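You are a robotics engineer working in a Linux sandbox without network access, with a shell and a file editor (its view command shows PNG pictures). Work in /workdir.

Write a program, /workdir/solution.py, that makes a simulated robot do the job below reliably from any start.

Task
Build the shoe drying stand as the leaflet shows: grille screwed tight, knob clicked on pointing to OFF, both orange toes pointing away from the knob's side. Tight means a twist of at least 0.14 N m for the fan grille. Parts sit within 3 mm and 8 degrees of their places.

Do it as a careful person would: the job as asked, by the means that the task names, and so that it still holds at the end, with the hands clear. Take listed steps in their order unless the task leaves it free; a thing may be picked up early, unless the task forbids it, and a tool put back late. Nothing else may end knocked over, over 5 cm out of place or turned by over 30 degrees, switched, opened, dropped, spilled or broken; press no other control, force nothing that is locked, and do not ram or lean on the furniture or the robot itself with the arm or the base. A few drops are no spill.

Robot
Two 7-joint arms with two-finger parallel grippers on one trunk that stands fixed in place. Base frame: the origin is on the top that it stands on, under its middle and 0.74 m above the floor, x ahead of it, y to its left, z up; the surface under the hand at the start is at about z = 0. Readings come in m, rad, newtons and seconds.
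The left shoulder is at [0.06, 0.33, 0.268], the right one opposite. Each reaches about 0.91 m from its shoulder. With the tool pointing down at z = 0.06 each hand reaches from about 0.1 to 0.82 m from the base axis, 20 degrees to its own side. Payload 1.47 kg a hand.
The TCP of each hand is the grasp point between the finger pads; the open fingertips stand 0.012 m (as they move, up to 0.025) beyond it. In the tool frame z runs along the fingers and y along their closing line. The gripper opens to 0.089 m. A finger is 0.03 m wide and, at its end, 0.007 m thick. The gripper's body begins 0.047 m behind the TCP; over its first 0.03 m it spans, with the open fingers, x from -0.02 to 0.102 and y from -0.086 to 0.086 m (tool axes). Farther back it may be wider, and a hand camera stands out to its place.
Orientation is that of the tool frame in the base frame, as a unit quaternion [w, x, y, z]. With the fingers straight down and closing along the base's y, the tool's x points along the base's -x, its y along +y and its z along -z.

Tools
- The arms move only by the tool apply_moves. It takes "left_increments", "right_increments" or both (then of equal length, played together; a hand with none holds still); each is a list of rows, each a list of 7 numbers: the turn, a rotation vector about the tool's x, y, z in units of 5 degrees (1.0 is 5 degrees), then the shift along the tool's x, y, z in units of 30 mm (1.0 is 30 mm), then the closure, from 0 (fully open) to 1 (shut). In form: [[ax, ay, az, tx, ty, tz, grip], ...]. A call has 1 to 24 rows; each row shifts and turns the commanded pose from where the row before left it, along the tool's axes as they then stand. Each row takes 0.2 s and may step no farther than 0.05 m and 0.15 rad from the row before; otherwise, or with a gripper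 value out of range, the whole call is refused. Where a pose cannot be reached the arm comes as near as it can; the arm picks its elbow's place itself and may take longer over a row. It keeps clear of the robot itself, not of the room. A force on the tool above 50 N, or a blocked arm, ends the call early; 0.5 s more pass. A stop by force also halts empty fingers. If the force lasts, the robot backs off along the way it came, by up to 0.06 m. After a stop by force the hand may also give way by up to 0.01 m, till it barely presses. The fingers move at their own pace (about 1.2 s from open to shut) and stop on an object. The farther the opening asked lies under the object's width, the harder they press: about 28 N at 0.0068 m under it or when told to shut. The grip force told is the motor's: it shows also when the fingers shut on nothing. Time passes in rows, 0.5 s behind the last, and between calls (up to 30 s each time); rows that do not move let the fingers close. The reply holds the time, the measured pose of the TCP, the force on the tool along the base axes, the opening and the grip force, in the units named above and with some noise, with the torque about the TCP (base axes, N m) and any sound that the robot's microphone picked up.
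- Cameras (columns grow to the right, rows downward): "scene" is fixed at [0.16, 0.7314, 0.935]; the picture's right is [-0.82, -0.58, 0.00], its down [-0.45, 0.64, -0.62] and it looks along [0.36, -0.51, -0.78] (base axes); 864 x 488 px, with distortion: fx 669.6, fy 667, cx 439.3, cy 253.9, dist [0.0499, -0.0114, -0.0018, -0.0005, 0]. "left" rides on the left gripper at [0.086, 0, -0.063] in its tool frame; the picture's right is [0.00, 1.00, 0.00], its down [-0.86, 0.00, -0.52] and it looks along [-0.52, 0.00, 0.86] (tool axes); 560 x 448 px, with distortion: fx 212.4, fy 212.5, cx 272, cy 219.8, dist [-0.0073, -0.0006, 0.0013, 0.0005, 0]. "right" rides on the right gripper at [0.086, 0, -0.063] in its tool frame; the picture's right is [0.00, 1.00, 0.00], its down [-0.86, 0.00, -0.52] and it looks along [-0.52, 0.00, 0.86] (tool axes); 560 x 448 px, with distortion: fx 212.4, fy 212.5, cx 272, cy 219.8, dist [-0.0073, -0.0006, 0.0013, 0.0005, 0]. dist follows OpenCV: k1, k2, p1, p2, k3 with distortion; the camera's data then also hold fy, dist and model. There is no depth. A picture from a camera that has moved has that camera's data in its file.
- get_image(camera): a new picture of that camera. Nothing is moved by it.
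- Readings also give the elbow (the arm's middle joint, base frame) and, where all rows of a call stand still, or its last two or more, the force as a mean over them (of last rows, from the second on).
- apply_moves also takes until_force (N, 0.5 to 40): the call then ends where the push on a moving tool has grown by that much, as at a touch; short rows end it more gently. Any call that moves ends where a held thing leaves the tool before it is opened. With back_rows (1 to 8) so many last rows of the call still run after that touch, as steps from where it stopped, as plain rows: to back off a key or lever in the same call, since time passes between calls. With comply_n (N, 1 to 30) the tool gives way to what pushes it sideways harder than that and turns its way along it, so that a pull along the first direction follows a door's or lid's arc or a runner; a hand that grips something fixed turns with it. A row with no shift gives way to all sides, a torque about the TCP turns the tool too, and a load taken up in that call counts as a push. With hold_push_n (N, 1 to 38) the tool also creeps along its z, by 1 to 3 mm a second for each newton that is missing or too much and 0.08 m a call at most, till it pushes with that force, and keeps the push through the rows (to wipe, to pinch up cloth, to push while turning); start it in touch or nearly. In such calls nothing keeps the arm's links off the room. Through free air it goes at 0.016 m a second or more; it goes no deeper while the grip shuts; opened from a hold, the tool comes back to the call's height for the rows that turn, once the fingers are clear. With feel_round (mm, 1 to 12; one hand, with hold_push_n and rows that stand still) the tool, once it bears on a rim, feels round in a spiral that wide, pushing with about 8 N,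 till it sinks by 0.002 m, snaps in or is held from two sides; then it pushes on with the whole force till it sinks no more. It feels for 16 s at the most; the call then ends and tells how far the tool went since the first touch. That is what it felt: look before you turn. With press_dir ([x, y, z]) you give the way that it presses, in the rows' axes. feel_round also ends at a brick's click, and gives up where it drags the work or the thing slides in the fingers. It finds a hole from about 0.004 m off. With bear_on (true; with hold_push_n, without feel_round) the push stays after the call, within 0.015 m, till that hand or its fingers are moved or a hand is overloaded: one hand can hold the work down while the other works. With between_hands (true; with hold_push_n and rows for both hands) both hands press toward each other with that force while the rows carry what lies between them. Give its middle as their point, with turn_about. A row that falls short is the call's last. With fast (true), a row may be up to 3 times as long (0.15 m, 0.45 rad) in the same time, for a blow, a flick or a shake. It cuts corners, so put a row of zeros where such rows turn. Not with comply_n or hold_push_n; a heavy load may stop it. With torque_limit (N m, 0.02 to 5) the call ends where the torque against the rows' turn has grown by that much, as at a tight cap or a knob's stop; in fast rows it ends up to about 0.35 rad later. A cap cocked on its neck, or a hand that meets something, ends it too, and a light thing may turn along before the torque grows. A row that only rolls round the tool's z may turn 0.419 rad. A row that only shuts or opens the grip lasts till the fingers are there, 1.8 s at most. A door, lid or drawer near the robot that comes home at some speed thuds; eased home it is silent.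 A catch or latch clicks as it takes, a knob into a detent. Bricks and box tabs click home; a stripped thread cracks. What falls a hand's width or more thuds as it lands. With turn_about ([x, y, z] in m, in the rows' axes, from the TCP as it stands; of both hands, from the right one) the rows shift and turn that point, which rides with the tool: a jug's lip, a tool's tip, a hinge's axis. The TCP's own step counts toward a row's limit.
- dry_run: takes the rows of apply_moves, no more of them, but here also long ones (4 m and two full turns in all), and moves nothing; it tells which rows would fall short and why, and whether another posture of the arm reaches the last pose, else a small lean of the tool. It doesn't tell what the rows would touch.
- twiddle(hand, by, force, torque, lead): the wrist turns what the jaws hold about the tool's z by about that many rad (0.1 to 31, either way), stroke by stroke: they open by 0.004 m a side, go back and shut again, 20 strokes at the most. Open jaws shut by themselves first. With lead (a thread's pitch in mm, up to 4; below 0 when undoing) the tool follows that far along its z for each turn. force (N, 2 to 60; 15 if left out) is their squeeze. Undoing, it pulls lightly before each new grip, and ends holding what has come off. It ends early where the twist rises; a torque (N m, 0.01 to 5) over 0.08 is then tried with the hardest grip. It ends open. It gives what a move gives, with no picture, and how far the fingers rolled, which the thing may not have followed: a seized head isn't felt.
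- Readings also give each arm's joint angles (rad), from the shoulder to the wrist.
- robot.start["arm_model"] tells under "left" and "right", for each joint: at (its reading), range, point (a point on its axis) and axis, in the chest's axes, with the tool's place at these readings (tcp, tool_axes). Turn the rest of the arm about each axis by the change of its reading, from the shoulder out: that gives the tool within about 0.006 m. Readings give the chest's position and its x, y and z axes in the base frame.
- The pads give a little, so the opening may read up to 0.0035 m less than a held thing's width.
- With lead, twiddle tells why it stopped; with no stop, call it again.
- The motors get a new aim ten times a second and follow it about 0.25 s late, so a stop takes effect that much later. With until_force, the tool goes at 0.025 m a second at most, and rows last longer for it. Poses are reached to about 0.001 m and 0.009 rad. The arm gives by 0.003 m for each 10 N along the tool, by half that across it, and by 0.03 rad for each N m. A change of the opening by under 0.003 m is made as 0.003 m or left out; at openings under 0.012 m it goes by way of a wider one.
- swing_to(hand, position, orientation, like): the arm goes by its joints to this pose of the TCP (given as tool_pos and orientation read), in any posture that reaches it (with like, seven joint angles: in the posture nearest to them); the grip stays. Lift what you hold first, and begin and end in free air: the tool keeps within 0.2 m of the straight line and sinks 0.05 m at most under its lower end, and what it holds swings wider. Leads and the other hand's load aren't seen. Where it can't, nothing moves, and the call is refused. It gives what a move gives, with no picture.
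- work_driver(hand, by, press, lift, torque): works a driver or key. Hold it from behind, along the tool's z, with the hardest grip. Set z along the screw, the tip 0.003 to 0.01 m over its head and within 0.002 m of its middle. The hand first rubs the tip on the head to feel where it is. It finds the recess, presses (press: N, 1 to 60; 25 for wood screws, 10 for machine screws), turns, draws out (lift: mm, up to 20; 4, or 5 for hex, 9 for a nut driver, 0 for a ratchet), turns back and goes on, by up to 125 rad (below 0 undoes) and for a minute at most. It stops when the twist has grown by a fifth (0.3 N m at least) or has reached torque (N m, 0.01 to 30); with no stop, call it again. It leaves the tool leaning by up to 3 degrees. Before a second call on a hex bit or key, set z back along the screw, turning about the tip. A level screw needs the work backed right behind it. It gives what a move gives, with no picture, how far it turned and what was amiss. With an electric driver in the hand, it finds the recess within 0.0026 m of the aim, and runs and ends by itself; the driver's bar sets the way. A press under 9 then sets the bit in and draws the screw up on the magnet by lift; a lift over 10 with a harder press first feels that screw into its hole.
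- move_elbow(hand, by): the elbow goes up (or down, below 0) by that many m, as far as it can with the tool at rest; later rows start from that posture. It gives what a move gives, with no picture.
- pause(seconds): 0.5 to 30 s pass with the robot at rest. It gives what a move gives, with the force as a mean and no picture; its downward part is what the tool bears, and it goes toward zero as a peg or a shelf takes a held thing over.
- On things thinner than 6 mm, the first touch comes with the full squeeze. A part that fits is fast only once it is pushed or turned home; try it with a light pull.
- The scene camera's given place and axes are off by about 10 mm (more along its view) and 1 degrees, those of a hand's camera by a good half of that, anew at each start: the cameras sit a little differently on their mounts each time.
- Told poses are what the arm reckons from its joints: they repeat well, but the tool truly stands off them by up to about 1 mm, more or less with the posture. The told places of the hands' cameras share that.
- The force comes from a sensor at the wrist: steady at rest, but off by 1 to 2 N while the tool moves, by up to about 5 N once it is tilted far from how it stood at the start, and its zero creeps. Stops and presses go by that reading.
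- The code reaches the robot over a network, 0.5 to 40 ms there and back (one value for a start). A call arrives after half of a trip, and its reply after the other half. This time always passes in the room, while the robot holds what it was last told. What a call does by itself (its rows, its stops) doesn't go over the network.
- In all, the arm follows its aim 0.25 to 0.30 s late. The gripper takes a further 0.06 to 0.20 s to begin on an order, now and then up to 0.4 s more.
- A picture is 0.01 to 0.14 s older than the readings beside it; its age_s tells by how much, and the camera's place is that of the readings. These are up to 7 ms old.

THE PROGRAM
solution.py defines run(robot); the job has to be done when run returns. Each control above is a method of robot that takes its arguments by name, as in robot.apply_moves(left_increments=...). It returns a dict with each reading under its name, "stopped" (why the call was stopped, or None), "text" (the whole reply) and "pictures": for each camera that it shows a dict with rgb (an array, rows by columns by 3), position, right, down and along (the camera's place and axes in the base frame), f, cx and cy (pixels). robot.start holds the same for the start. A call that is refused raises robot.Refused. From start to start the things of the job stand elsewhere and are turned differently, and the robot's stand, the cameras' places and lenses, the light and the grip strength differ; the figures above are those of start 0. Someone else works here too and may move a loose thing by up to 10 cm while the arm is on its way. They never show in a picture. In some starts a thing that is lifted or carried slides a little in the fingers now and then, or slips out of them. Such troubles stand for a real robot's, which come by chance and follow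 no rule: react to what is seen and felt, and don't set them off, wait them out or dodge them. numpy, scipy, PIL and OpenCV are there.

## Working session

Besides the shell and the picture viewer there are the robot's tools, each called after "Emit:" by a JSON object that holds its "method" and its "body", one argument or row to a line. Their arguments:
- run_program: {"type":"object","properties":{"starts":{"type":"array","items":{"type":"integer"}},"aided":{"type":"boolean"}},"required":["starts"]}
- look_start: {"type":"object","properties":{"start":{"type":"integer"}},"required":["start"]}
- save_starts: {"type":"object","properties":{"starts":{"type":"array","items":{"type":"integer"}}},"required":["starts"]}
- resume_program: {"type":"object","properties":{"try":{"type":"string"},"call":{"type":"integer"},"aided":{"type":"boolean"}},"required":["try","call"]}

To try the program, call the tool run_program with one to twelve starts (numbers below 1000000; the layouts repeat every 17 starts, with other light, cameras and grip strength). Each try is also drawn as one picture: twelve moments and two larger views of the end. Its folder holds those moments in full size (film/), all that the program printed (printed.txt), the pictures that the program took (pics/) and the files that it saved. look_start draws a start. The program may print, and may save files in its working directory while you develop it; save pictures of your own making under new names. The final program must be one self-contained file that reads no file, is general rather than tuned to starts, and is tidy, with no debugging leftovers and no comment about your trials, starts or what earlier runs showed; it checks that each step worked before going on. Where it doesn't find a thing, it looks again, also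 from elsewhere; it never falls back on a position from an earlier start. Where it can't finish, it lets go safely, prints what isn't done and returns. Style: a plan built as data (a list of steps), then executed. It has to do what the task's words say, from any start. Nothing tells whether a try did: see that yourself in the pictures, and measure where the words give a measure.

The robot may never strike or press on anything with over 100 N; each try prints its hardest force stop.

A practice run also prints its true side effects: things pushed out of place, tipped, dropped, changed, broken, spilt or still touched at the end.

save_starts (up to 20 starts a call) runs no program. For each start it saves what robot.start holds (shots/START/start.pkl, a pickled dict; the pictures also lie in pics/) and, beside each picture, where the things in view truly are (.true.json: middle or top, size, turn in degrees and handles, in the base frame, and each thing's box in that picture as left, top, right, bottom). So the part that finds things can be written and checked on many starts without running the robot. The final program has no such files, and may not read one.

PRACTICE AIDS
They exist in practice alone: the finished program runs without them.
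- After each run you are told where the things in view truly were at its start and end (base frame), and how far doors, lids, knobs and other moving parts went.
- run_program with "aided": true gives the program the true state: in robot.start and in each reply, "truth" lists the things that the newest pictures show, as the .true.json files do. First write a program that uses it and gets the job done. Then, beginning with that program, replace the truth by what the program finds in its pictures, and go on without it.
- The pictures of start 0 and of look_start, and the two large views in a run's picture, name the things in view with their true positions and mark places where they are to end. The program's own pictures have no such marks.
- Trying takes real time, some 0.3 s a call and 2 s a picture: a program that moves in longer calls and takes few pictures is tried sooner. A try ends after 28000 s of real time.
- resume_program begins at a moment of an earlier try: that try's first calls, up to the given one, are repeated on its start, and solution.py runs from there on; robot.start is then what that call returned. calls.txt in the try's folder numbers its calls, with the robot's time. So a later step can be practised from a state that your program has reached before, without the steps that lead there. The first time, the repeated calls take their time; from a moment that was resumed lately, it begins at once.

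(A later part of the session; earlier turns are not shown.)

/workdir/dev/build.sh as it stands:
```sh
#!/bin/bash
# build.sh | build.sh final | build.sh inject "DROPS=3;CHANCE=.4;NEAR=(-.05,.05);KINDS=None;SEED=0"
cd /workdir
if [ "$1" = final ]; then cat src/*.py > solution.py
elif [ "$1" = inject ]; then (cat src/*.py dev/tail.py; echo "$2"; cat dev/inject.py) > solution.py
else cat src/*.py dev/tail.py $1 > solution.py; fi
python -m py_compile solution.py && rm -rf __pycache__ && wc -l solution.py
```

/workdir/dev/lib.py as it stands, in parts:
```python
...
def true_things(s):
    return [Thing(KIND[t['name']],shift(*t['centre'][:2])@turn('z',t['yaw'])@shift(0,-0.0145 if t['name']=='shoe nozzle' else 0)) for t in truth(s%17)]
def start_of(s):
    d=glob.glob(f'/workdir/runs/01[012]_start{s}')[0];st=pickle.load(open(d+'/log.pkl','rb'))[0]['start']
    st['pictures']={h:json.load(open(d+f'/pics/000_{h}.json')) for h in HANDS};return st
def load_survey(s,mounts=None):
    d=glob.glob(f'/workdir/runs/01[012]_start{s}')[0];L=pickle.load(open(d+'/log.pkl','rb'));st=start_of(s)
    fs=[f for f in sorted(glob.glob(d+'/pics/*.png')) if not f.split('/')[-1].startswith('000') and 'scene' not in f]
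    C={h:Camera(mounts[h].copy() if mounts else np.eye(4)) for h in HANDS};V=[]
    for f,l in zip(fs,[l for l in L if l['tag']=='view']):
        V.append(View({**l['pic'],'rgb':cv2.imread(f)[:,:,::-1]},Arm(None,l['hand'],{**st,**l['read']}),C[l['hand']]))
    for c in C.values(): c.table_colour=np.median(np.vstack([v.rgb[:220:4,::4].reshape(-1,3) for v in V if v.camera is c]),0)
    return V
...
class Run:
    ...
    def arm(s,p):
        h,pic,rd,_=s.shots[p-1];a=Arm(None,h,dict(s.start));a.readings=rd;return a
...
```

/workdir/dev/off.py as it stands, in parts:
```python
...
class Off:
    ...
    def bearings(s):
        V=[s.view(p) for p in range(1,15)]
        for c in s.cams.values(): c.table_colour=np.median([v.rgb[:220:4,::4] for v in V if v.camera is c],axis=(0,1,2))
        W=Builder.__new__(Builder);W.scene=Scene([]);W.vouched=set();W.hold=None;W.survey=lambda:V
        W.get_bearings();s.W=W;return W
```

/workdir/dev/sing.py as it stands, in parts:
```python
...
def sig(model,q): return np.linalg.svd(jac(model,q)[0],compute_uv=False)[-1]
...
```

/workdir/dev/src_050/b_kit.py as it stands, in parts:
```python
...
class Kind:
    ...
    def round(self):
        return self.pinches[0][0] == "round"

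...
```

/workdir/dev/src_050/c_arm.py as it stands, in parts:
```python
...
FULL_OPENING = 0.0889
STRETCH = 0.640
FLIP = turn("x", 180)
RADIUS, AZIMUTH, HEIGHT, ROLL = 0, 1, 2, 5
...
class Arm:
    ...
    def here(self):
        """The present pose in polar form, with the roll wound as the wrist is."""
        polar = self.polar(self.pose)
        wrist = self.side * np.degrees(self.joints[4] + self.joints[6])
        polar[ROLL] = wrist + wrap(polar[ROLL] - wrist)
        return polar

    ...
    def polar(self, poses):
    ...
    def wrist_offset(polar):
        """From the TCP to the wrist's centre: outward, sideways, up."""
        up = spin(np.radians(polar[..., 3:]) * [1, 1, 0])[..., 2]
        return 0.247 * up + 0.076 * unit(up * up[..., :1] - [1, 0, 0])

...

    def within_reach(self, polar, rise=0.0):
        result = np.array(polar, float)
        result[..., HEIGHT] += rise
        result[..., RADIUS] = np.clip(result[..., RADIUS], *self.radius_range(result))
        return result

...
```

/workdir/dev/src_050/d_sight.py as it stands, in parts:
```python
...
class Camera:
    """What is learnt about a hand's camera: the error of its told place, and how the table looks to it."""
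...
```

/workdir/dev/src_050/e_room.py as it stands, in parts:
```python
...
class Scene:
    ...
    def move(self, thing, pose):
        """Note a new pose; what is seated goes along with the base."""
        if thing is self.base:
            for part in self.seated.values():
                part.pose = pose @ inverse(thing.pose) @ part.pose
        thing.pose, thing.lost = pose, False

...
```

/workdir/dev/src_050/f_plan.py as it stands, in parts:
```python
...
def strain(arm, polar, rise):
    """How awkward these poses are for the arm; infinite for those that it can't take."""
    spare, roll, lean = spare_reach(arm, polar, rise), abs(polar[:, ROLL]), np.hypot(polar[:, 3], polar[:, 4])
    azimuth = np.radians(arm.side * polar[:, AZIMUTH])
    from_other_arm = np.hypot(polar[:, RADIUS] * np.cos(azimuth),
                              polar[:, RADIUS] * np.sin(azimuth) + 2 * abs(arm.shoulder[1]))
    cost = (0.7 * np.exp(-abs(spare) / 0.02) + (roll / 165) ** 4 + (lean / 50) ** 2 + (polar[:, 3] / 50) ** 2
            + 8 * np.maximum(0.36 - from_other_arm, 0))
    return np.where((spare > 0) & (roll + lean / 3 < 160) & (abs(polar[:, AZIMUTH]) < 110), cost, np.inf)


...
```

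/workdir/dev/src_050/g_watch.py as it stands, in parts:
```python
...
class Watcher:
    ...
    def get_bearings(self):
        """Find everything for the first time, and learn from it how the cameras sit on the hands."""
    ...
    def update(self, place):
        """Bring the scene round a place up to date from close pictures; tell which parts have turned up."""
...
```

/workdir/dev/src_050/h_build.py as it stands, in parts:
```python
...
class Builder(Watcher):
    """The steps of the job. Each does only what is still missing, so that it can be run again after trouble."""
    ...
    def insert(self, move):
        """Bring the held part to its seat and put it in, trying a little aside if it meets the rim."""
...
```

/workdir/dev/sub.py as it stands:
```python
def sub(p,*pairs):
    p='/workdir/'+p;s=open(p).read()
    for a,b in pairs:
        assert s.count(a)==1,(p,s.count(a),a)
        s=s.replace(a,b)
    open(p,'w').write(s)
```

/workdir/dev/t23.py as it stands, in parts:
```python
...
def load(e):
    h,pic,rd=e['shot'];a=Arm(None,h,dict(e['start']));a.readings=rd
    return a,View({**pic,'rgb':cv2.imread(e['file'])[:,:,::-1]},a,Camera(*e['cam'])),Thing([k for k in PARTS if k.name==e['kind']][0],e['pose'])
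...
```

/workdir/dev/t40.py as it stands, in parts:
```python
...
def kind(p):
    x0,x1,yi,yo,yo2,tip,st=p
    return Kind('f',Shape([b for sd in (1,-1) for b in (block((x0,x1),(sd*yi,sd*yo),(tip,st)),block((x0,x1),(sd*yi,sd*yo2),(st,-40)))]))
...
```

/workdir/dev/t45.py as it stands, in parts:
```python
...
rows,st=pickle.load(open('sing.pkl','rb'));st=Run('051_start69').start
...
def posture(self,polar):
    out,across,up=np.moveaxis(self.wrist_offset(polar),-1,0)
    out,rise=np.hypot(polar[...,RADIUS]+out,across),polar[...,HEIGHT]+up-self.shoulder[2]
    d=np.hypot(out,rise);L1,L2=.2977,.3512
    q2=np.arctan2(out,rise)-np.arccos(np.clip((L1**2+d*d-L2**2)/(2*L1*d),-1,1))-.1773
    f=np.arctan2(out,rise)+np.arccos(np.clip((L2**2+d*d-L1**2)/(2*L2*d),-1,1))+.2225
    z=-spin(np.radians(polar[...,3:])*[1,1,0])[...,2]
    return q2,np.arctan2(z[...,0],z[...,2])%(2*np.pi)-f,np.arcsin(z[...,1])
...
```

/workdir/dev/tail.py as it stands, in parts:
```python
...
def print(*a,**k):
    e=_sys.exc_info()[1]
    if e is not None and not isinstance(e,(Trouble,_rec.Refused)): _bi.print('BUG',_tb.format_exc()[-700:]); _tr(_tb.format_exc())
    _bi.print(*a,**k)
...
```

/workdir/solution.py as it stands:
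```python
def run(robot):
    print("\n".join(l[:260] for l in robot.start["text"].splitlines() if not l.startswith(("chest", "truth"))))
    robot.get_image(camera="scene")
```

```bash
cd /workdir/dev && cat > t46.py <<'E'
from t45 import *
P=np.array([r[6] for r in rows]);Q=np.array([r[3] for r in rows])
q2,q6,sd=posture(arm,P);H=np.sqrt(q2**2+q6**2+sd**2);A=np.hypot(Q[:,1],Q[:,5])
for i in np.argsort(A)[:30]:
    r=rows[i];print(r[0],r[1],r[2][0],np.array(r[3]),'A %.2f H %.2f s %.3f'%(A[i],H[i],r[4]),'F %.1f'%r[5],r[6],r[8][:30])
for t in (.1,.15,.2,.25,.3): print(t,(A<t).sum(),'model H max',np.percentile(H[A<t],[50,90,100]))
print('forces in free air')
for i,r in enumerate(rows):
    if r[5]>5 and A[i]<.6 and not r[7]: print(r[0],r[1],r[2][0],np.array(r[3]),'A %.2f H %.2f s %.3f'%(A[i],H[i],r[4]),'F %.1f'%r[5],r[6],r[8][:30])
E
python t46.py | cut -c1-220 | head -80
```

```text
043_start67 161 r [ 0.53  0.    0.51  2.62  0.33  0.   -0.34] A 0.00 H 0.03 s 0.018 F 0.4 [  0.48  56.83   0.13   1.43 -30.08   3.21] 
046_start139 231 r [0.36 0.01 0.14 2.77 0.07 0.01 0.45] A 0.02 H 0.01 s 0.017 F 0.1 [  0.41  28.03   0.06   0.38 -20.28 -29.08] 
021_start16 143 r [ 0.2  -0.01  0.87  2.61  0.5   0.01 -0.47] A 0.02 H 0.04 s 0.019 F 0.4 [  0.48  56.9    0.13   2.03 -30.73   2.82] 
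046_start139 208 r [0.27 0.01 0.23 2.77 0.11 0.02 0.41] A 0.02 H 0.02 s 0.017 F 0.1 [  0.41  27.82   0.06   0.62 -20.11 -29.1 ] 
026_start13 107 l [ 0.22  0.02  0.81  2.44  0.51 -0.01 -0.54] A 0.02 H 0.06 s 0.019 F 1.8 [  0.54 -55.15   0.2   -3.24 -39.75  -5.02] 
048_start152 164 r [ 0.66 -0.02  0.39  2.62  0.36  0.01 -0.35] A 0.02 H 0.03 s 0.020 F 0.4 [  0.48  56.68   0.13   1.67 -30.17   3.2 ] 
048_start115 186 r [ 0.27 -0.03  0.82  2.63  0.87  0.01 -0.81] A 0.03 H 0.08 s 0.022 F 0.9 [  0.46  54.98   0.12   3.08 -30.02   4.68] 
029_start118 209 r [ 0.21 -0.02  0.85  2.6   0.46  0.04 -0.44] A 0.04 H 0.05 s 0.022 F 0.2 [  0.48  56.74   0.13   2.35 -29.75   3.07] 
043_start132 163 r [ 0.74  0.03  0.32  2.61  0.43 -0.03 -0.43] A 0.04 H 0.06 s 0.015 F 0.9 [  0.48  56.73   0.12   1.87 -29.86   3.41] 
020_start13 160 r [ 1.38  0.04 -0.29  2.61  0.54 -0.03 -0.51] A 0.04 H 0.06 s 0.013 F 0.8 [  0.48  56.8    0.12   1.48 -30.09   3.39] 
046_start139 209 r [ 0.29  0.04  0.21  2.76  0.06 -0.02  0.45] A 0.05 H 0.05 s 0.014 F 0.2 [  0.41  27.88   0.05   0.62 -20.11 -29.05] ose now lies on the row's line
029_start116 86 l [ 0.43  0.01  0.36  2.73 -0.1   0.05  0.11] A 0.05 H 0.05 s 0.020 F 1.3 [  0.42 -46.47   0.07   0.51 -20.23   1.94] 
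032_start116 81 l [ 0.41  0.03  0.36  2.73 -0.19  0.04  0.18] A 0.05 H 0.04 s 0.018 F 0.5 [  0.42 -46.48   0.07   0.61 -20.14   1.32] 
046_start139 232 r [ 0.37  0.04  0.12  2.77  0.03 -0.02  0.48] A 0.05 H 0.05 s 0.013 F 0.6 [  0.41  28.09   0.05   0.36 -20.28 -29.14] ose now lies on the row's line
043_start133 87 l [ 0.27  0.03  0.51  2.73 -0.13  0.04  0.1 ] A 0.05 H 0.05 s 0.017 F 0.6 [  0.42 -46.28   0.07  -0.03 -19.92  -0.13] 
029_start116 81 l [ 0.46  0.03  0.31  2.72 -0.25  0.04  0.24] A 0.05 H 0.05 s 0.020 F 0.3 [  0.42 -46.43   0.06   1.01 -19.74   1.79] 
047_start150 191 l [ 0.31  0.    0.49  2.73 -0.03  0.05  0.04] A 0.05 H 0.05 s 0.020 F 0.5 [  0.42 -46.25   0.07   0.12 -20.07   1.09] 
026_start13 150 r [ 1.1   0.04 -0.03  2.61  0.49 -0.04 -0.47] A 0.06 H 0.07 s 0.012 F 0.6 [  0.48  56.77   0.11   1.42 -30.27   3.53] 
047_start149 297 r [ 0.81  0.03  0.22  2.54  0.04  0.05 -0.07] A 0.06 H 0.06 s 0.024 F 1.0 [  0.5   58.35   0.14   0.46 -29.74   1.79] 
043_start133 92 l [ 0.09  0.01  0.71  2.73  0.01  0.06 -0.01] A 0.06 H 0.06 s 0.018 F 0.6 [  0.42 -46.32   0.07  -0.32 -20.06   0.01] 
047_start150 186 l [ 0.33  0.04  0.45  2.72 -0.15  0.05  0.13] A 0.06 H 0.05 s 0.019 F 0.3 [  0.42 -46.34   0.06   0.1  -19.56   0.71] 
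026_start14 77 l [-0.39  0.01  1.16  2.72 -0.26  0.07  0.24] A 0.07 H 0.06 s 0.008 F 0.1 [  0.42 -46.45   0.07   1.18 -20.06   1.92] 
021_start13 145 l [ 0.24  0.07  0.76  2.38  2.83 -0.02 -2.9 ] A 0.07 H 0.40 s 0.015 F 1.6 [  0.45 -54.92   0.11  -3.28 -39.76  -5.35] 
051_start74 154 r [ 0.87  0.08  0.18  2.34  3.02 -0.02 -3.02] A 0.08 H 0.42 s 0.020 F 2.9 [  0.46  58.95   0.11   1.26 -40.72   0.97] 
021_start13 150 l [ 0.69 -0.07  0.44  2.49  2.06 -0.03 -1.98] A 0.08 H 0.29 s 0.016 F 1.8 [  0.45 -55.07   0.15  -3.64 -40.15  -5.16] 
044_start67 199 r [ 0.69  0.    0.32  2.58  0.2   0.09 -0.23] A 0.09 H 0.09 s 0.029 F 0.4 [  0.48  56.94   0.13   1.69 -27.16   3.31] 
046_start143 493 l [-0.58 -0.    1.2   2.53  3.02  0.09 -3.03] A 0.09 H 0.56 s 0.014 F 0.5 [  0.41 -34.38   0.09  -1.21 -39.82  -1.95] 
046_start139 550 r [ 0.33  0.08  0.62  2.68 -0.09  0.04 -0.02] A 0.09 H 0.08 s 0.020 F 0.4 [  0.43  56.03   0.07   1.41 -20.18   3.92] 
046_start143 492 l [-0.58 -0.01  1.2   2.53  3.02  0.09 -3.03] A 0.09 H 0.57 s 0.015 F 0.4 [  0.41 -34.45   0.09  -1.09 -39.94  -1.76] 
047_start149 295 r [ 0.83  0.09  0.17  2.56 -0.04 -0.02 -0.01] A 0.09 H 0.09 s 0.018 F 1.4 [  0.5   58.27   0.12   0.43 -29.81   1.81] 
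0.1 33 model H max [0.06 0.37 0.57]
0.15 70 model H max [0.12 0.4  0.57]
0.2 124 model H max [0.16 0.41 0.6 ]
0.25 195 model H max [0.19 0.31 0.6 ]
0.3 337 model H max [0.23 0.3  0.76]
forces in free air
```

```bash
cd /workdir && python - <<'E'
import sys;sys.path.insert(0,'dev')
from sub import sub
sub('src/c_arm.py',
("STRETCH = 0.640\n","UPPER_ARM, FOREARM, STRETCH = 0.298, 0.351, 0.640\n"),
('''    def within_reach(self, polar, rise=0.0):''','''    def steadiness(self, polar):
        """How far, in rad, the arm is from an upright upper arm with a straight wrist; there the hand can sway."""
        out, across, up = np.moveaxis(self.wrist_offset(polar), -1, 0)
        out, up = np.hypot(polar[..., RADIUS] + out, across), polar[..., HEIGHT] + up - self.shoulder[2]
        span, slope = np.hypot(out, up), np.arctan2(out, up)
        at_shoulder, at_wrist = (np.arccos(np.clip((near ** 2 + span ** 2 - far ** 2) / (2 * near * span), -1, 1))
                                 for near, far in [(UPPER_ARM, FOREARM), (FOREARM, UPPER_ARM)])
        tilt = slope - at_shoulder - 0.177      # the links are cranked, so their axes are off by these angles
        bend = np.pi + np.radians(polar[..., 4]) - slope - at_wrist - 0.223
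        return np.linalg.norm([tilt.clip(min=0), bend.clip(min=0), np.radians(polar[..., 3])], axis=0)

    def within_reach(self, polar, rise=0.0):'''))
sub('src/f_plan.py',
('''    cost = (0.7 * np.exp(-abs(spare) / 0.02) + (roll / 165) ** 4 + (lean / 50) ** 2 + (polar[:, 3] / 50) ** 2
            + 8 * np.maximum(0.36 - from_other_arm, 0))''',
'''    steadiness = arm.steadiness(polar + np.outer([0, 0.05, 0.1], np.eye(6)[HEIGHT])[:, None]).min(0)
    cost = (0.7 * np.exp(-abs(spare) / 0.02) + (roll / 165) ** 4 + (lean / 50) ** 2 + (polar[:, 3] / 50) ** 2
            + 8 * np.maximum(0.36 - from_other_arm, 0) + 20 * np.maximum(0.35 - steadiness, 0))'''))
E
cat dev/off.py | head -40; cat dev/truth.py | head -30
```

```text
from lib import *
class FakeArm:
    def __init__(s,pose,opening): s.pose,s.opening=pose,opening
MOUNT=frame(Rotation.from_matrix(np.array([[0,1,0],[-.856,0,-.517],[-.517,0,.856]]).T).as_matrix(),[.086,0,-.063])
class Off:
    def __init__(s,d):
        s.d=d='/workdir/runs/'+d
        s.files=[f for f in sorted(glob.glob(d+'/pics/*.png'),key=lambda f:int(f.split('/')[-1].split('_')[0])) if not f.split('/')[-1].startswith('000')]
        s.cams={h:Camera() for h in HANDS}
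    def view(s,p,opening=.0889):
        f=s.files[p-1];pic=json.load(open(f[:-4]+'.json'));h=f[:-4].split('_')[-1]
        C=frame(Rotation.from_matrix(np.array([pic['right'],pic['down'],pic['along']]).T).as_matrix(),pic['position'])
        return View({**pic,'rgb':cv2.imread(f)[:,:,::-1]},FakeArm(C@inverse(MOUNT),opening),s.cams[h])
    def bearings(s):
        V=[s.view(p) for p in range(1,15)]
        for c in s.cams.values(): c.table_colour=np.median([v.rgb[:220:4,::4] for v in V if v.camera is c],axis=(0,1,2))
        W=Builder.__new__(Builder);W.scene=Scene([]);W.vouched=set();W.hold=None;W.survey=lambda:V
        W.get_bearings();s.W=W;return W
import json,glob
def truth(s):
    T={}
    for f in glob.glob(f'shots/{s}/pics/*.true.json'):
        for t in json.load(open(f))['things']:
            T[(t['name'],tuple(t['centre']))]=t
    return sorted(T.values(),key=lambda t:t['name'])
```

```bash
cd /workdir/dev && cat > plan_sim.py <<'E'
from off import *
O=Off('041_start67');O.cams={h:Camera(*c) for h,c in pickle.load(open('/tmp/c67.pkl','rb')).items()}
(poses,_),lost=pickle.load(open('/tmp/cal_041_start67.pkl','rb'))
class Sim(Builder):
    def take(s,hold,move=None): s.h=hold
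    def say(s,tag,m):
        a=m.hold.arm;p,q=a.polar(m.hold.tool),a.polar(m.tool);col=np.outer([0,.03,.06,.09,.12,.15],np.eye(6)[2])
        st=[a.steadiness(x+col).min() for x in (p,q)]
        if tag!='mount' and (np.hypot(*p[3:5])>5 or min(st)<.33) or min(st)<.33: print('  ',tag,m.hold.thing.kind.name,a.hand[0],p[[0,2]],p[[1,3,4,5]].round(),'->',q[[0,2]],q[[1,3,4,5]].round(),'st %.2f %.2f'%tuple(st),'cost %.1f'%m.cost)
        s.n+=tag!='mount'
    def set_down(s,m): s.say('set',m);m.hold.thing.pose=m.goal
    def nudge(s,m): s.say('nudge',m);m.hold.thing.pose=m.goal
    def drag(s,m): s.say('drag',m);s.scene.move(s.scene.base,m.goal)
    def insert(s,m): s.say('mount',m);m.hold.thing.pose=m.goal;s.scene.seated[m.seat]=m.hold.thing
for n in map(int,sys.argv[1:]):
    st=start_of(n);st['arm_model']=pickle.load(open('/workdir/shots/67/start.pkl','rb'))['arm_model']
    class Rb: start=st;Refused=KeyError
    B=Sim(Rb);sc=B.scene;B.n=0
    f=f'/tmp/bear{n}.pkl'
    if not os.path.exists(f):
        V=load_survey(n);B.survey=lambda:V;B.get_bearings();pickle.dump((sc.table,sc.leaflet.pose),open(f,'wb'))
    sc.table,sc.leaflet.pose=pickle.load(open(f,'rb'));sc.leaflet.lost=False
    T=true_things(n)
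    for t in [sc.base,*sc.parts]:
        x=next(x for x in T if x.kind is t.kind);T.remove(x);sc.move(t,x.pose)
    print('layout',n);t0=time.time()
    try:
        for step in PLAN:
            if step.action in (Builder.draw_base_near,Builder.lay_out,Builder.mount): step.action(B,*step.seats)
    except Trouble as e: print('  TROUBLE',e)
    print('   extra moves',B.n,'t %.0f'%(time.time()-t0),flush=True)
E
cd /workdir; (timeout 560 python dev/plan_sim.py 0 1 2 3 4 5 6 7 8 > /tmp/ps1.txt 2>&1 & timeout 560 python dev/plan_sim.py 9 10 11 12 13 14 15 16 > /tmp/ps2.txt 2>&1; wait); cat /tmp/ps1.txt /tmp/ps2.txt
```

```text
Traceback (most recent call last):
  File "/workdir/dev/plan_sim.py", line 16, in <module>
    st=start_of(n);st['arm_model']=pickle.load(open('/workdir/shots/67/start.pkl','rb'))['arm_model']
  File "/workdir/dev/lib.py", line 10, in start_of
    d=glob.glob(f'/workdir/runs/01[012]_start{s}')[0];st=pickle.load(open(d+'/log.pkl','rb'))[0]['start']
      ~~~~~~~~~~~~~~~~~~~~~~~~~~~~~~~~~~~~~~~~~~~~^^^
IndexError: list index out of range
Traceback (most recent call last):
  File "/workdir/dev/plan_sim.py", line 16, in <module>
    st=start_of(n);st['arm_model']=pickle.load(open('/workdir/shots/67/start.pkl','rb'))['arm_model']
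  File "/workdir/dev/lib.py", line 10, in start_of
    d=glob.glob(f'/workdir/runs/01[012]_start{s}')[0];st=pickle.load(open(d+'/log.pkl','rb'))[0]['start']
      ~~~~~~~~~~~~~~~~~~~~~~~~~~~~~~~~~~~~~~~~~~~~^^^
IndexError: list index out of range
```

```bash
cd /workdir && ls -d runs/01[012]_* runs/04[01]_* runs/050_* | tr '\n' ' '; ls shots | tr '\n' ' '; python - <<'E'
import sys;sys.path.insert(0,'dev')
from sub import sub
sub('dev/plan_sim.py',
("    st=start_of(n);st['arm_model']=pickle.load(open('/workdir/shots/67/start.pkl','rb'))['arm_model']\n","    st=pickle.load(open(f'/workdir/shots/{n}/start.pkl','rb'))\n"),
("V=load_survey(n);B.survey=lambda:V;B.get_bearings();pickle.dump((sc.table,sc.leaflet.pose),open(f,'wb'))",
 "d=[d for d in sorted(os.listdir('/workdir/runs')) if d[:3] in ('039','040','041','042','050','048','047') and int(d.split('start')[1])%17==n][-1];W=Off(d).bearings();pickle.dump((W.scene.table,W.scene.leaflet.pose),open(f,'wb'))"))
E
(timeout 560 python dev/plan_sim.py 0 1 2 3 4 5 6 7 8 > /tmp/ps1.txt 2>&1 & timeout 560 python dev/plan_sim.py 9 10 11 12 13 14 15 16 > /tmp/ps2.txt 2>&1; wait); cat /tmp/ps1.txt /tmp/ps2.txt
```

```text
runs/010_start17 runs/010_start24 runs/010_start28 runs/011_start18 runs/011_start19 runs/011_start20 runs/011_start21 runs/011_start22 runs/011_start23 runs/011_start25 runs/012_start26 runs/012_start27 runs/012_start29 runs/012_start30 runs/012_start31 runs/012_start32 runs/012_start33 runs/040_start58 runs/040_start59 runs/040_start60 runs/040_start61 runs/040_start62 runs/040_start63 runs/041_start64 runs/041_start65 runs/041_start66 runs/041_start67 runs/041_start68 runs/050_start69 runs/050_start70 runs/050_start71 runs/050_start72 runs/050_start73 runs/050_start74 0 1 10 11 12 13 14 15 16 2 3 4 5 6 67 7 8 9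 layout 0
   extra moves 0 t 3
layout 1
   set fan wheel r [0.73 0.05] [ 17.   2. -10.  13.] -> [0.38 0.05] [60.  9. -5. 58.] st 1.32 0.39 cost 0.8
   extra moves 1 t 5
layout 2
   set long duct r [0.74 0.08] [ 16.  -0. -10.  -1.] -> [0.35 0.08] [ 26.   1. -10.   4.] st 1.45 0.37 cost 1.0
   extra moves 2 t 7
layout 3
   extra moves 0 t 2
layout 4
   drag base r [0.68 0.08] [ 14.   0. -10.   1.] -> [0.58 0.08] [ 16.  -0. -10.  -1.] st 1.09 0.74 cost 0.1
   extra moves 7 t 20
layout 5
   set long duct l [0.72 0.08] [-21.  -4.  -9. -26.] -> [0.33 0.08] [-44.   2. -10.  14.] st 1.31 0.38 cost 1.1
   extra moves 3 t 10
layout 6
   set long duct r [0.72 0.08] [  2.  -6.  -8. -37.] -> [0.37 0.08] [ 49.   2. -10.  11.] st 1.35 0.37 cost 0.8
   set long duct r [0.81 0.08] [ 12.  22. -33.  34.] -> [0.46 0.08] [ 59.  21. -34.  31.] st 1.21 0.36 cost 3.2
   set short duct l [0.82 0.06] [-26.  -1. -30.  -1.] -> [0.57 0.06] [-57.  14. -27.  27.] st 1.31 0.39 cost 3.1
   set fan wheel l [0.72 0.05] [-15.   0. -10.   0.] -> [0.53 0.05] [ 13.  -2. -10.  -9.] st 1.28 0.56 cost 2.0
   extra moves 6 t 19
layout 7
   set knob r [0.13 0.04] [-31.  21.  22. -44.] -> [0.63 0.04] [ 57.  29.   8. -74.] st 0.83 1.59 cost 3.1
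   set long duct r [0.15 0.08] [ 52. -10.  17.  29.] -> [0.35 0.08] [ 71.   4.  20. -11.] st 1.07 1.05 cost 1.9
   set short duct r [0.18 0.06] [  7.  15.  13. 132.] -> [0.66 0.06] [ 49.   4. -20.  11.] st 0.82 0.77 cost 2.2
   extra moves 3 t 12
layout 8
   set long duct r [0.83 0.08] [ 23.  -9. -39. -13.] -> [0.41 0.08] [ 58.  21. -34.  32.] st 1.07 0.37 cost 2.8
   extra moves 4 t 15
layout 9
   set grille r [0.72 0.03] [ 25.  -2. -10. -10.] -> [0.41 0.03] [ 59.  -8.  -7. -49.] st 1.26 0.37 cost 0.6
   extra moves 1 t 6
layout 10
   set filter r [0.76 0.05] [ 19.   0. -20.   1.] -> [0.35 0.05] [ 42. -19.  -6. -72.] st 1.16 0.44 cost 1.8
   extra moves 4 t 13
layout 11
   set short duct r [0.66 0.06] [  9. -10.  -3. -73.] -> [0.52 0.06] [ 46.  -3. -10. -16.] st 1.24 0.56 cost 1.4
   drag base r [0.72 0.08] [ 18.  -1. -10.  -3.] -> [0.62 0.08] [ 19.  -1. -10.  -4.] st 1.31 0.87 cost 0.3
   set long duct r [0.73 0.08] [  6.  -5.  -9. -30.] -> [0.66 0.08] [ 35.  -1. -10.  -5.] st 1.41 0.99 cost 1.9
   extra moves 7 t 23
layout 12
   drag base r [0.69 0.08] [ 18.  -1. -10.  -3.] -> [0.59 0.08] [ 18.  -1. -10.  -3.] st 1.15 0.77 cost 0.1
   set long duct r [0.72 0.08] [  2.  -1. -10.  -6.] -> [0.62 0.08] [ -7.   1. -10.   7.] st 1.27 0.84 cost 1.8
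   extra moves 8 t 24
layout 13
   drag base r [0.66 0.08] [ 27.   1. -10.   3.] -> [0.6  0.08] [ 34.  -1. -10.  -4.] st 1.00 0.77 cost 0.1
   set long duct l [0.83 0.08] [-20.  -9. -39. -12.] -> [0.62 0.08] [-58.  19. -35.  28.] st 1.11 0.45 cost 2.5
   set long duct r [0.81 0.08] [ 15.  -6. -29. -11.] -> [0.66 0.08] [ 60.   0. -30.   0.] st 1.21 0.53 cost 2.7
   set long duct r [0.79 0.08] [  9.  18. -24.  37.] -> [0.46 0.08] [ 54.  27. -12.  66.] st 1.31 0.60 cost 2.8
   set short duct r [0.86 0.06] [ 11. -27. -54. -27.] -> [0.46 0.06] [ -8. -22. -56. -22.] st 1.18 0.39 cost 6.9
   extra moves 8 t 26
layout 14
   set knob r [0.63 0.04] [ 36.  -4.  -9. -21.] -> [0.46 0.04] [ 51.  -1. -10.  -7.] st 0.89 0.36 cost 0.7
   drag base r [0.68 0.08] [ 28.   0. -10.   2.] -> [0.59 0.08] [ 31.  -0. -10.  -1.] st 1.07 0.74 cost 0.1
   set nozzle r [0.81 0.05] [ 19.  27. -30.  42.] -> [0.66 0.05] [ 58.   2. -40.   2.] st 1.35 0.37 cost 3.8
   set paddle r [0.68 0.08] [ 48. -19.  -5. 104.] -> [0.54 0.08] [54. -2. 20.  6.] st 1.34 1.48 cost 1.4
   extra moves 6 t 22
layout 15
   set knob l [0.51 0.03] [-46.   3. -10.  16.] -> [0.64 0.03] [-55.  -3. -10. -15.] st 0.52 0.93 cost 0.5
   set short duct r [0.73 0.06] [ 13.  13. -15.  40.] -> [0.61 0.06] [  3.  -1. -20.  -3.] st 1.21 0.57 cost 2.1
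   extra moves 4 t 15
layout 16
   set paddle r [0.82 0.06] [ 10.   2. -30.   4.] -> [0.34 0.06] [ 14. -21. -22. -44.] st 1.27 0.36 cost 3.4
   set filter l [0.73 0.05] [ -4.  -5.  -9. -28.] -> [0.37 0.05] [-44.  -7.  -7. -46.] st 1.38 0.35 cost 1.5
   set long duct r [0.86 0.08] [ 17. -27. -54. -26.] -> [0.6  0.08] [ -2.   2. -60.   2.] st 1.16 0.22 cost 8.5
   extra moves 8 t 23
```

```bash
cd /workdir && dev/build.sh
```

```text
2461 solution.py
```

Emit:
{"method": "run_program", "body": {
  "starts": [176,161,166,167,169,171],
  "aided": true
}}

```text
start 176: the program ran to its end; ended at 991 s after 609 calls; force stops 0; side effects: none; picture: runs/059_start176/film.png
truly, at the start (base frame, m): drying stand base middle [0.612, 0.025, 0.039], turned -93.0 degrees; long air duct middle [0.504, 0.296, 0.048], turned 66.0 degrees; long air duct middle [0.779, -0.304, 0.048], turned 145.0 degrees; long air duct middle [0.356, 0.315, 0.048], turned 51.0 degrees; long air duct middle [0.859, -0.156, 0.048], turned -134.0 degrees; short air duct middle [0.453, 0.364, 0.036], turned 159.0 degrees; shoe nozzle middle [0.476, 0.153, 0.029], turned 21.0 degrees; glove paddle middle [0.655, 0.343, 0.04], turned 175.0 degrees; short air duct middle [0.807, -0.033, 0.036], turned 153.0 degrees; shoe nozzle middle [0.409, -0.225, 0.029], turned -82.0 degrees; glove paddle middle [0.683, -0.198, 0.04], turned -154.0 degrees; fan wheel middle [0.759, 0.142, 0.017], turned 41.0 degrees; odor filter middle [0.59, -0.288, 0.023], turned 122.0 degrees; fan grille middle [0.405, 0.03, 0.011], turned 74.0 degrees; timer knob middle [0.414, -0.09, 0.009], turned 171.0 degrees
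truly, at the end (base frame, m): drying stand base middle [0.59, 0.018, 0.039], turned -92.0 degrees; long air duct middle [0.554, 0.148, 0.1], turned 88.0 degrees; long air duct middle [0.638, 0.078, 0.1], turned -92.0 degrees; long air duct middle [0.634, -0.046, 0.1], turned 88.0 degrees; long air duct middle [0.546, -0.112, 0.1], turned 178.0 degrees; short air duct middle [0.638, 0.078, 0.168], turned 178.0 degrees; shoe nozzle middle [0.652, 0.078, 0.216], turned -92.0 degrees; glove paddle middle [0.553, 0.148, 0.172], turned 89.0 degrees; short air duct middle [0.634, -0.046, 0.168], turned 88.0 degrees; shoe nozzle middle [0.648, -0.046, 0.216], turned -92.0 degrees; glove paddle middle [0.545, -0.112, 0.172], turned -91.0 degrees; fan wheel middle [0.558, 0.019, 0.069], turned 34.0 degrees; odor filter middle [0.557, 0.091, 0.075], turned 88.0 degrees; fan grille middle [0.558, 0.019, 0.082], turned 124.0 degrees; timer knob middle [0.543, -0.051, 0.061], turned -90.0 degrees
Trouble at 'put the paddles on the front long ducts': the left arm stopped in row 4 (left hand): the held thing left the tool
The stand is built.
CHECK worst 2.0 mm 2 deg
elbow 0.32 t=991 cpu 66s calls 608 pics 111

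start 161: the program ran to its end; ended at 857 s after 534 calls; force stops 0; side effects: none; picture: runs/059_start161/film.png
truly, at the start (base frame, m): drying stand base middle [0.647, 0.006, 0.039], turned -91.0 degrees; long air duct middle [0.422, 0.136, 0.048], turned -129.0 degrees; long air duct middle [0.719, -0.23, 0.048], turned -179.0 degrees; long air duct middle [0.828, -0.001, 0.048], turned 100.0 degrees; long air duct middle [0.659, -0.283, 0.048], turned 93.0 degrees; short air duct middle [0.703, 0.365, 0.036], turned -42.0 degrees; shoe nozzle middle [0.571, 0.237, 0.029], turned -37.0 degrees; glove paddle middle [0.762, 0.211, 0.04], turned 86.0 degrees; short air duct middle [0.524, -0.296, 0.036], turned 175.0 degrees; shoe nozzle middle [0.776, -0.366, 0.029], turned -132.0 degrees; glove paddle middle [0.497, -0.055, 0.04], turned -75.0 degrees; fan wheel middle [0.352, 0.121, 0.017], turned -24.0 degrees; odor filter middle [0.446, -0.139, 0.023], turned -131.0 degrees; fan grille middle [0.474, 0.05, 0.011], turned 61.0 degrees; timer knob middle [0.613, -0.223, 0.009], turned 142.0 degrees
truly, at the end (base frame, m): drying stand base middle [0.588, 0.007, 0.039], turned -90.0 degrees; long air duct middle [0.547, 0.137, 0.1], turned -89.0 degrees; long air duct middle [0.634, 0.069, 0.1], turned -179.0 degrees; long air duct middle [0.549, -0.123, 0.1], turned 91.0 degrees; long air duct middle [0.635, -0.055, 0.1], turned 90.0 degrees; short air duct middle [0.633, 0.069, 0.168], turned 1.0 degrees; shoe nozzle middle [0.647, 0.069, 0.216], turned -89.0 degrees; glove paddle middle [0.549, -0.124, 0.172], turned 91.0 degrees; short air duct middle [0.635, -0.055, 0.168], turned -180.0 degrees; shoe nozzle middle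 [0.649, -0.055, 0.216], turned -90.0 degrees; glove paddle middle [0.547, 0.137, 0.172], turned -90.0 degrees; fan wheel middle [0.556, 0.007, 0.069], turned -171.0 degrees; odor filter middle [0.552, 0.079, 0.076], turned -90.0 degrees; fan grille middle [0.556, 0.007, 0.082], turned 27.0 degrees; timer knob middle [0.544, -0.063, 0.061], turned -91.0 degrees
The stand is built.
CHECK worst 1.4 mm 2 deg
elbow 0.35 t=857 cpu 43s calls 533 pics 97

start 166: the program ran to its end; ended at 1070 s after 660 calls; force stops 0; side effects: none; picture: runs/059_start166/film.png
truly, at the start (base frame, m): drying stand base middle [0.683, -0.03, 0.039], turned -92.0 degrees; long air duct middle [0.853, 0.047, 0.048], turned -122.0 degrees; long air duct middle [0.847, -0.116, 0.048], turned -86.0 degrees; long air duct middle [0.584, 0.355, 0.048], turned 66.0 degrees; long air duct middle [0.844, -0.195, 0.048], turned 136.0 degrees; short air duct middle [0.523, 0.075, 0.036], turned 23.0 degrees; shoe nozzle middle [0.735, 0.375, 0.029], turned -170.0 degrees; glove paddle middle [0.717, 0.229, 0.04], turned -79.0 degrees; short air duct middle [0.918, -0.173, 0.036], turned -106.0 degrees; shoe nozzle middle [0.703, -0.36, 0.029], turned 170.0 degrees; glove paddle middle [0.623, -0.488, 0.04], turned -117.0 degrees; fan wheel middle [0.637, 0.275, 0.017], turned -61.0 degrees; odor filter middle [0.702, -0.262, 0.023], turned 106.0 degrees; fan grille middle [0.542, -0.008, 0.011], turned 160.0 degrees; timer knob middle [0.571, -0.253, 0.009], turned -57.0 degrees
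truly, at the end (base frame, m): drying stand base middle [0.585, 0.007, 0.039], turned -98.0 degrees; long air duct middle [0.527, -0.116, 0.1], turned 171.0 degrees; long air duct middle [0.622, -0.061, 0.1], turned -98.0 degrees; long air duct middle [0.639, 0.061, 0.1], turned 82.0 degrees; long air duct middle [0.564, 0.141, 0.1], turned -98.0 degrees; short air duct middle [0.621, -0.062, 0.168], turned -8.0 degrees; shoe nozzle middle [0.653, 0.06, 0.216], turned -98.0 degrees; glove paddle middle [0.563, 0.141, 0.172], turned -98.0 degrees; short air duct middle [0.639, 0.062, 0.168], turned -98.0 degrees; shoe nozzle middle [0.635, -0.064, 0.216], turned -98.0 degrees; glove paddle middle [0.527, -0.117, 0.172], turned -99.0 degrees; fan wheel middle [0.553, 0.012, 0.069], turned -21.0 degrees; odor filter middle [0.56, 0.084, 0.075], turned 82.0 degrees; fan grille middle [0.554, 0.011, 0.082], turned 68.0 degrees; timer knob middle [0.531, -0.056, 0.061], turned -98.0 degrees
The stand is built.
CHECK worst 1.6 mm 1 deg
elbow 0.24 t=1070 cpu 55s calls 659 pics 118

start 167: the program ran to its end; ended at 1024 s after 623 calls; force stops 0; side effects: none; picture: runs/059_start167/film.png
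truly, at the start (base frame, m): drying stand base middle [0.693, -0.014, 0.039], turned -89.0 degrees; long air duct middle [0.664, 0.238, 0.048], turned 53.0 degrees; long air duct middle [0.57, -0.436, 0.048], turned 42.0 degrees; long air duct middle [0.716, 0.327, 0.048], turned 65.0 degrees; long air duct middle [0.695, -0.226, 0.048], turned 139.0 degrees; short air duct middle [0.558, 0.354, 0.036], turned -49.0 degrees; shoe nozzle middle [0.552, -0.154, 0.029], turned -165.0 degrees; glove paddle middle [0.518, 0.18, 0.04], turned 152.0 degrees; short air duct middle [0.496, -0.348, 0.036], turned 59.0 degrees; shoe nozzle middle [0.835, -0.051, 0.029], turned -29.0 degrees; glove paddle middle [0.479, -0.222, 0.04], turned 69.0 degrees; fan wheel middle [0.543, 0.285, 0.017], turned 87.0 degrees; odor filter middle [0.578, 0.19, 0.023], turned -17.0 degrees; fan grille middle [0.476, 0.073, 0.011], turned -20.0 degrees; timer knob middle [0.568, 0.041, 0.009], turned 121.0 degrees
truly, at the end (base frame, m): drying stand base middle [0.576, -0.024, 0.039], turned -94.0 degrees; long air duct middle [0.545, 0.108, 0.1], turned 86.0 degrees; long air duct middle [0.528, -0.151, 0.1], turned 86.0 degrees; long air duct middle [0.626, 0.035, 0.1], turned -4.0 degrees; long air duct middle [0.618, -0.089, 0.1], turned 86.0 degrees; short air duct middle [0.626, 0.035, 0.168], turned -94.0 degrees; shoe nozzle middle [0.64, 0.034, 0.216], turned -94.0 degrees; glove paddle middle [0.544, 0.108, 0.172], turned 86.0 degrees; short air duct middle [0.618, -0.09, 0.168], turned 86.0 degrees; shoe nozzle middle [0.632, -0.091, 0.216], turned -94.0 degrees; glove paddle middle [0.528, -0.151, 0.172], turned -94.0 degrees; fan wheel middle [0.544, -0.022, 0.069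], turned 131.0 degrees; odor filter middle [0.545, 0.05, 0.075], turned -94.0 degrees; fan grille middle [0.545, -0.022, 0.082], turned 26.0 degrees; timer knob middle [0.527, -0.091, 0.061], turned -92.0 degrees
The stand is built.
CHECK worst 1.3 mm 2 deg
elbow 0.31 t=1024 cpu 53s calls 622 pics 107

start 169: the program ran to its end; ended at 1066 s after 654 calls; force stops 0; side effects: none; picture: runs/059_start169/film.png
truly, at the start (base frame, m): drying stand base middle [0.695, 0.06, 0.039], turned -90.0 degrees; long air duct middle [0.549, 0.146, 0.048], turned -49.0 degrees; long air duct middle [0.555, -0.22, 0.048], turned 64.0 degrees; long air duct middle [0.67, 0.303, 0.048], turned 46.0 degrees; long air duct middle [0.893, -0.075, 0.048], turned -24.0 degrees; short air duct middle [0.602, 0.441, 0.036], turned 3.0 degrees; shoe nozzle middle [0.672, 0.451, 0.029], turned 29.0 degrees; glove paddle middle [0.769, 0.348, 0.04], turned 0.0 degrees; short air duct middle [0.746, -0.229, 0.036], turned 42.0 degrees; shoe nozzle middle [0.614, -0.331, 0.029], turned 135.0 degrees; glove paddle middle [0.872, -0.185, 0.04], turned 104.0 degrees; fan wheel middle [0.406, 0.14, 0.017], turned -95.0 degrees; odor filter middle [0.789, 0.273, 0.023], turned -122.0 degrees; fan grille middle [0.556, -0.142, 0.011], turned 70.0 degrees; timer knob middle [0.572, 0.046, 0.009], turned 58.0 degrees
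truly, at the end (base frame, m): drying stand base middle [0.58, 0.099, 0.039], turned -90.0 degrees; long air duct middle [0.54, 0.229, 0.1], turned 0.0 degrees; long air duct middle [0.54, -0.031, 0.1], turned 90.0 degrees; long air duct middle [0.626, 0.161, 0.1], turned 0.0 degrees; long air duct middle [0.626, 0.037, 0.1], turned 0.0 degrees; short air duct middle [0.626, 0.162, 0.168], turned 0.0 degrees; shoe nozzle middle [0.641, 0.037, 0.216], turned -90.0 degrees; glove paddle middle [0.539, 0.23, 0.172], turned -90.0 degrees; short air duct middle [0.626, 0.037, 0.168], turned 0.0 degrees; shoe nozzle middle [0.64, 0.162, 0.216], turned -90.0 degrees; glove paddle middle [0.54, -0.031, 0.172], turned 90.0 degrees; fan wheel middle [0.548, 0.099, 0.069], turned -142.0 degrees; odor filter middle [0.544, 0.171, 0.075], turned -90.0 degrees; fan grille middle [0.548, 0.099, 0.082], turned 81.0 degrees; timer knob middle [0.535, 0.029, 0.061], turned -91.0 degrees
Trouble at 'put the fan wheel on its pin': the fan wheel is not where it was
The stand is built.
CHECK worst 1.4 mm 1 deg
elbow 0.29 t=1066 cpu 59s calls 653 pics 115

start 171: the program ran to its end; ended at 811 s after 493 calls; force stops 0; side effects: none; picture: runs/059_start171/film.png
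truly, at the start (base frame, m): drying stand base middle [0.564, -0.054, 0.039], turned -91.0 degrees; long air duct middle [0.597, 0.277, 0.048], turned -13.0 degrees; long air duct middle [0.329, -0.096, 0.048], turned 147.0 degrees; long air duct middle [0.607, 0.366, 0.048], turned -63.0 degrees; long air duct middle [0.613, -0.374, 0.048], turned 39.0 degrees; short air duct middle [0.52, 0.186, 0.036], turned -15.0 degrees; shoe nozzle middle [0.383, 0.008, 0.029], turned 1.0 degrees; glove paddle middle [0.507, 0.296, 0.04], turned -89.0 degrees; short air duct middle [0.431, -0.462, 0.036], turned -151.0 degrees; shoe nozzle middle [0.39, -0.25, 0.029], turned -86.0 degrees; glove paddle middle [0.654, -0.284, 0.04], turned 70.0 degrees; fan wheel middle [0.756, -0.114, 0.017], turned 122.0 degrees; odor filter middle [0.621, 0.184, 0.023], turned 147.0 degrees; fan grille middle [0.406, 0.266, 0.011], turned 110.0 degrees; timer knob middle [0.501, -0.356, 0.009], turned 128.0 degrees
truly, at the end (base frame, m): drying stand base middle [0.563, -0.053, 0.039], turned -92.0 degrees; long air duct middle [0.611, 0.008, 0.1], turned -2.0 degrees; long air duct middle [0.52, -0.182, 0.1], turned 89.0 degrees; long air duct middle [0.527, 0.078, 0.1], turned -91.0 degrees; long air duct middle [0.607, -0.117, 0.1], turned -2.0 degrees; short air duct middle [0.611, 0.008, 0.168], turned -2.0 degrees; shoe nozzle middle [0.621, -0.118, 0.216], turned -92.0 degrees; glove paddle middle [0.526, 0.078, 0.172], turned -91.0 degrees; short air duct middle [0.607, -0.117, 0.168], turned -92.0 degrees; shoe nozzle middle [0.625, 0.008, 0.216], turned -92.0 degrees; glove paddle middle [0.519, -0.182, 0.172], turned 88.0 degrees; fan wheel middle [0.532, -0.052, 0.069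], turned -143.0 degrees; odor filter middle [0.53, 0.02, 0.076], turned 89.0 degrees; fan grille middle [0.531, -0.053, 0.082], turned 16.0 degrees; timer knob middle [0.517, -0.122, 0.061], turned -90.0 degrees
The stand is built.
CHECK worst 1.6 mm 2 deg
elbow 0.38 t=811 cpu 34s calls 492 pics 87
```

```bash
cd /workdir/dev && cat > t47.py <<'E'
from sing import *
for f in sorted(glob.glob(f'/workdir/runs/{sys.argv[1]}*/rec.pkl')):
    st,L=pickle.load(open(f,'rb'));arms={h:Arm(None,h,dict(st)) for h in HANDS};n0=0
    for i,(n,kw,r) in enumerate(L):
        if isinstance(r,str) or n!='apply_moves': continue
        h='left' if 'left_increments' in kw else 'right';q=np.array(r[h+'_joint angles']);arms[h].readings.update(r)
        A=np.hypot(q[1],q[5]);s=sig(st['arm_model'][h],q)
        if A<.28 or s<.025 or abs(q[4])>2: print(f.split('/')[-2],i+1,h[0],q,'A %.2f H %.2f s %.3f F %.1f'%(A,arms[h].steadiness(arms[h].here),s,np.hypot(*r[h+'_ft_force'][:2])),arms[h].here[[0,2]],arms[h].here[[1,3,4,5]].round())
E
python t47.py 059
```

```text
059_start171 83 l [-0.28  0.    1.29  2.65 -0.01  0.48  0.49] A 0.49 H 0.48 s 0.021 F 0.2 [0.36 0.05] [-58.   0.  -0.  28.]
059_start171 84 l [-0.28  0.    1.29  2.65 -0.01  0.48  0.5 ] A 0.48 H 0.48 s 0.021 F 0.2 [0.36 0.05] [-58.   0.  -0.  28.]
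```

```bash
cd /workdir && (timeout 550 python dev/restage_sim.py 36 > /tmp/r1.txt 2>&1 & SEED=5 timeout 550 python dev/restage_sim.py 36 > /tmp/r2.txt 2>&1; wait); cat /tmp/r1.txt; echo; cat /tmp/r2.txt; dev/build.sh inject "DROPS=3;CHANCE=.3;NEAR=(-.03,.25);KINDS=None;SEED=23"
```

```text
1 2 2 2 1 1 1 1 1 2 1 2 1 1 1 1 2 1 1 2 2 2 2 1 1 1 1 2 1 1 1 2 2 2 2 1 44.81931138038635

1 2 1 2 2 1 1 2 0 2 2 1 1 2 0 1 2 1 2 2 0 2 2 1 1 1 1 2 1 1 2 2 1 2 1 1 45.72806668281555
2499 solution.py
```

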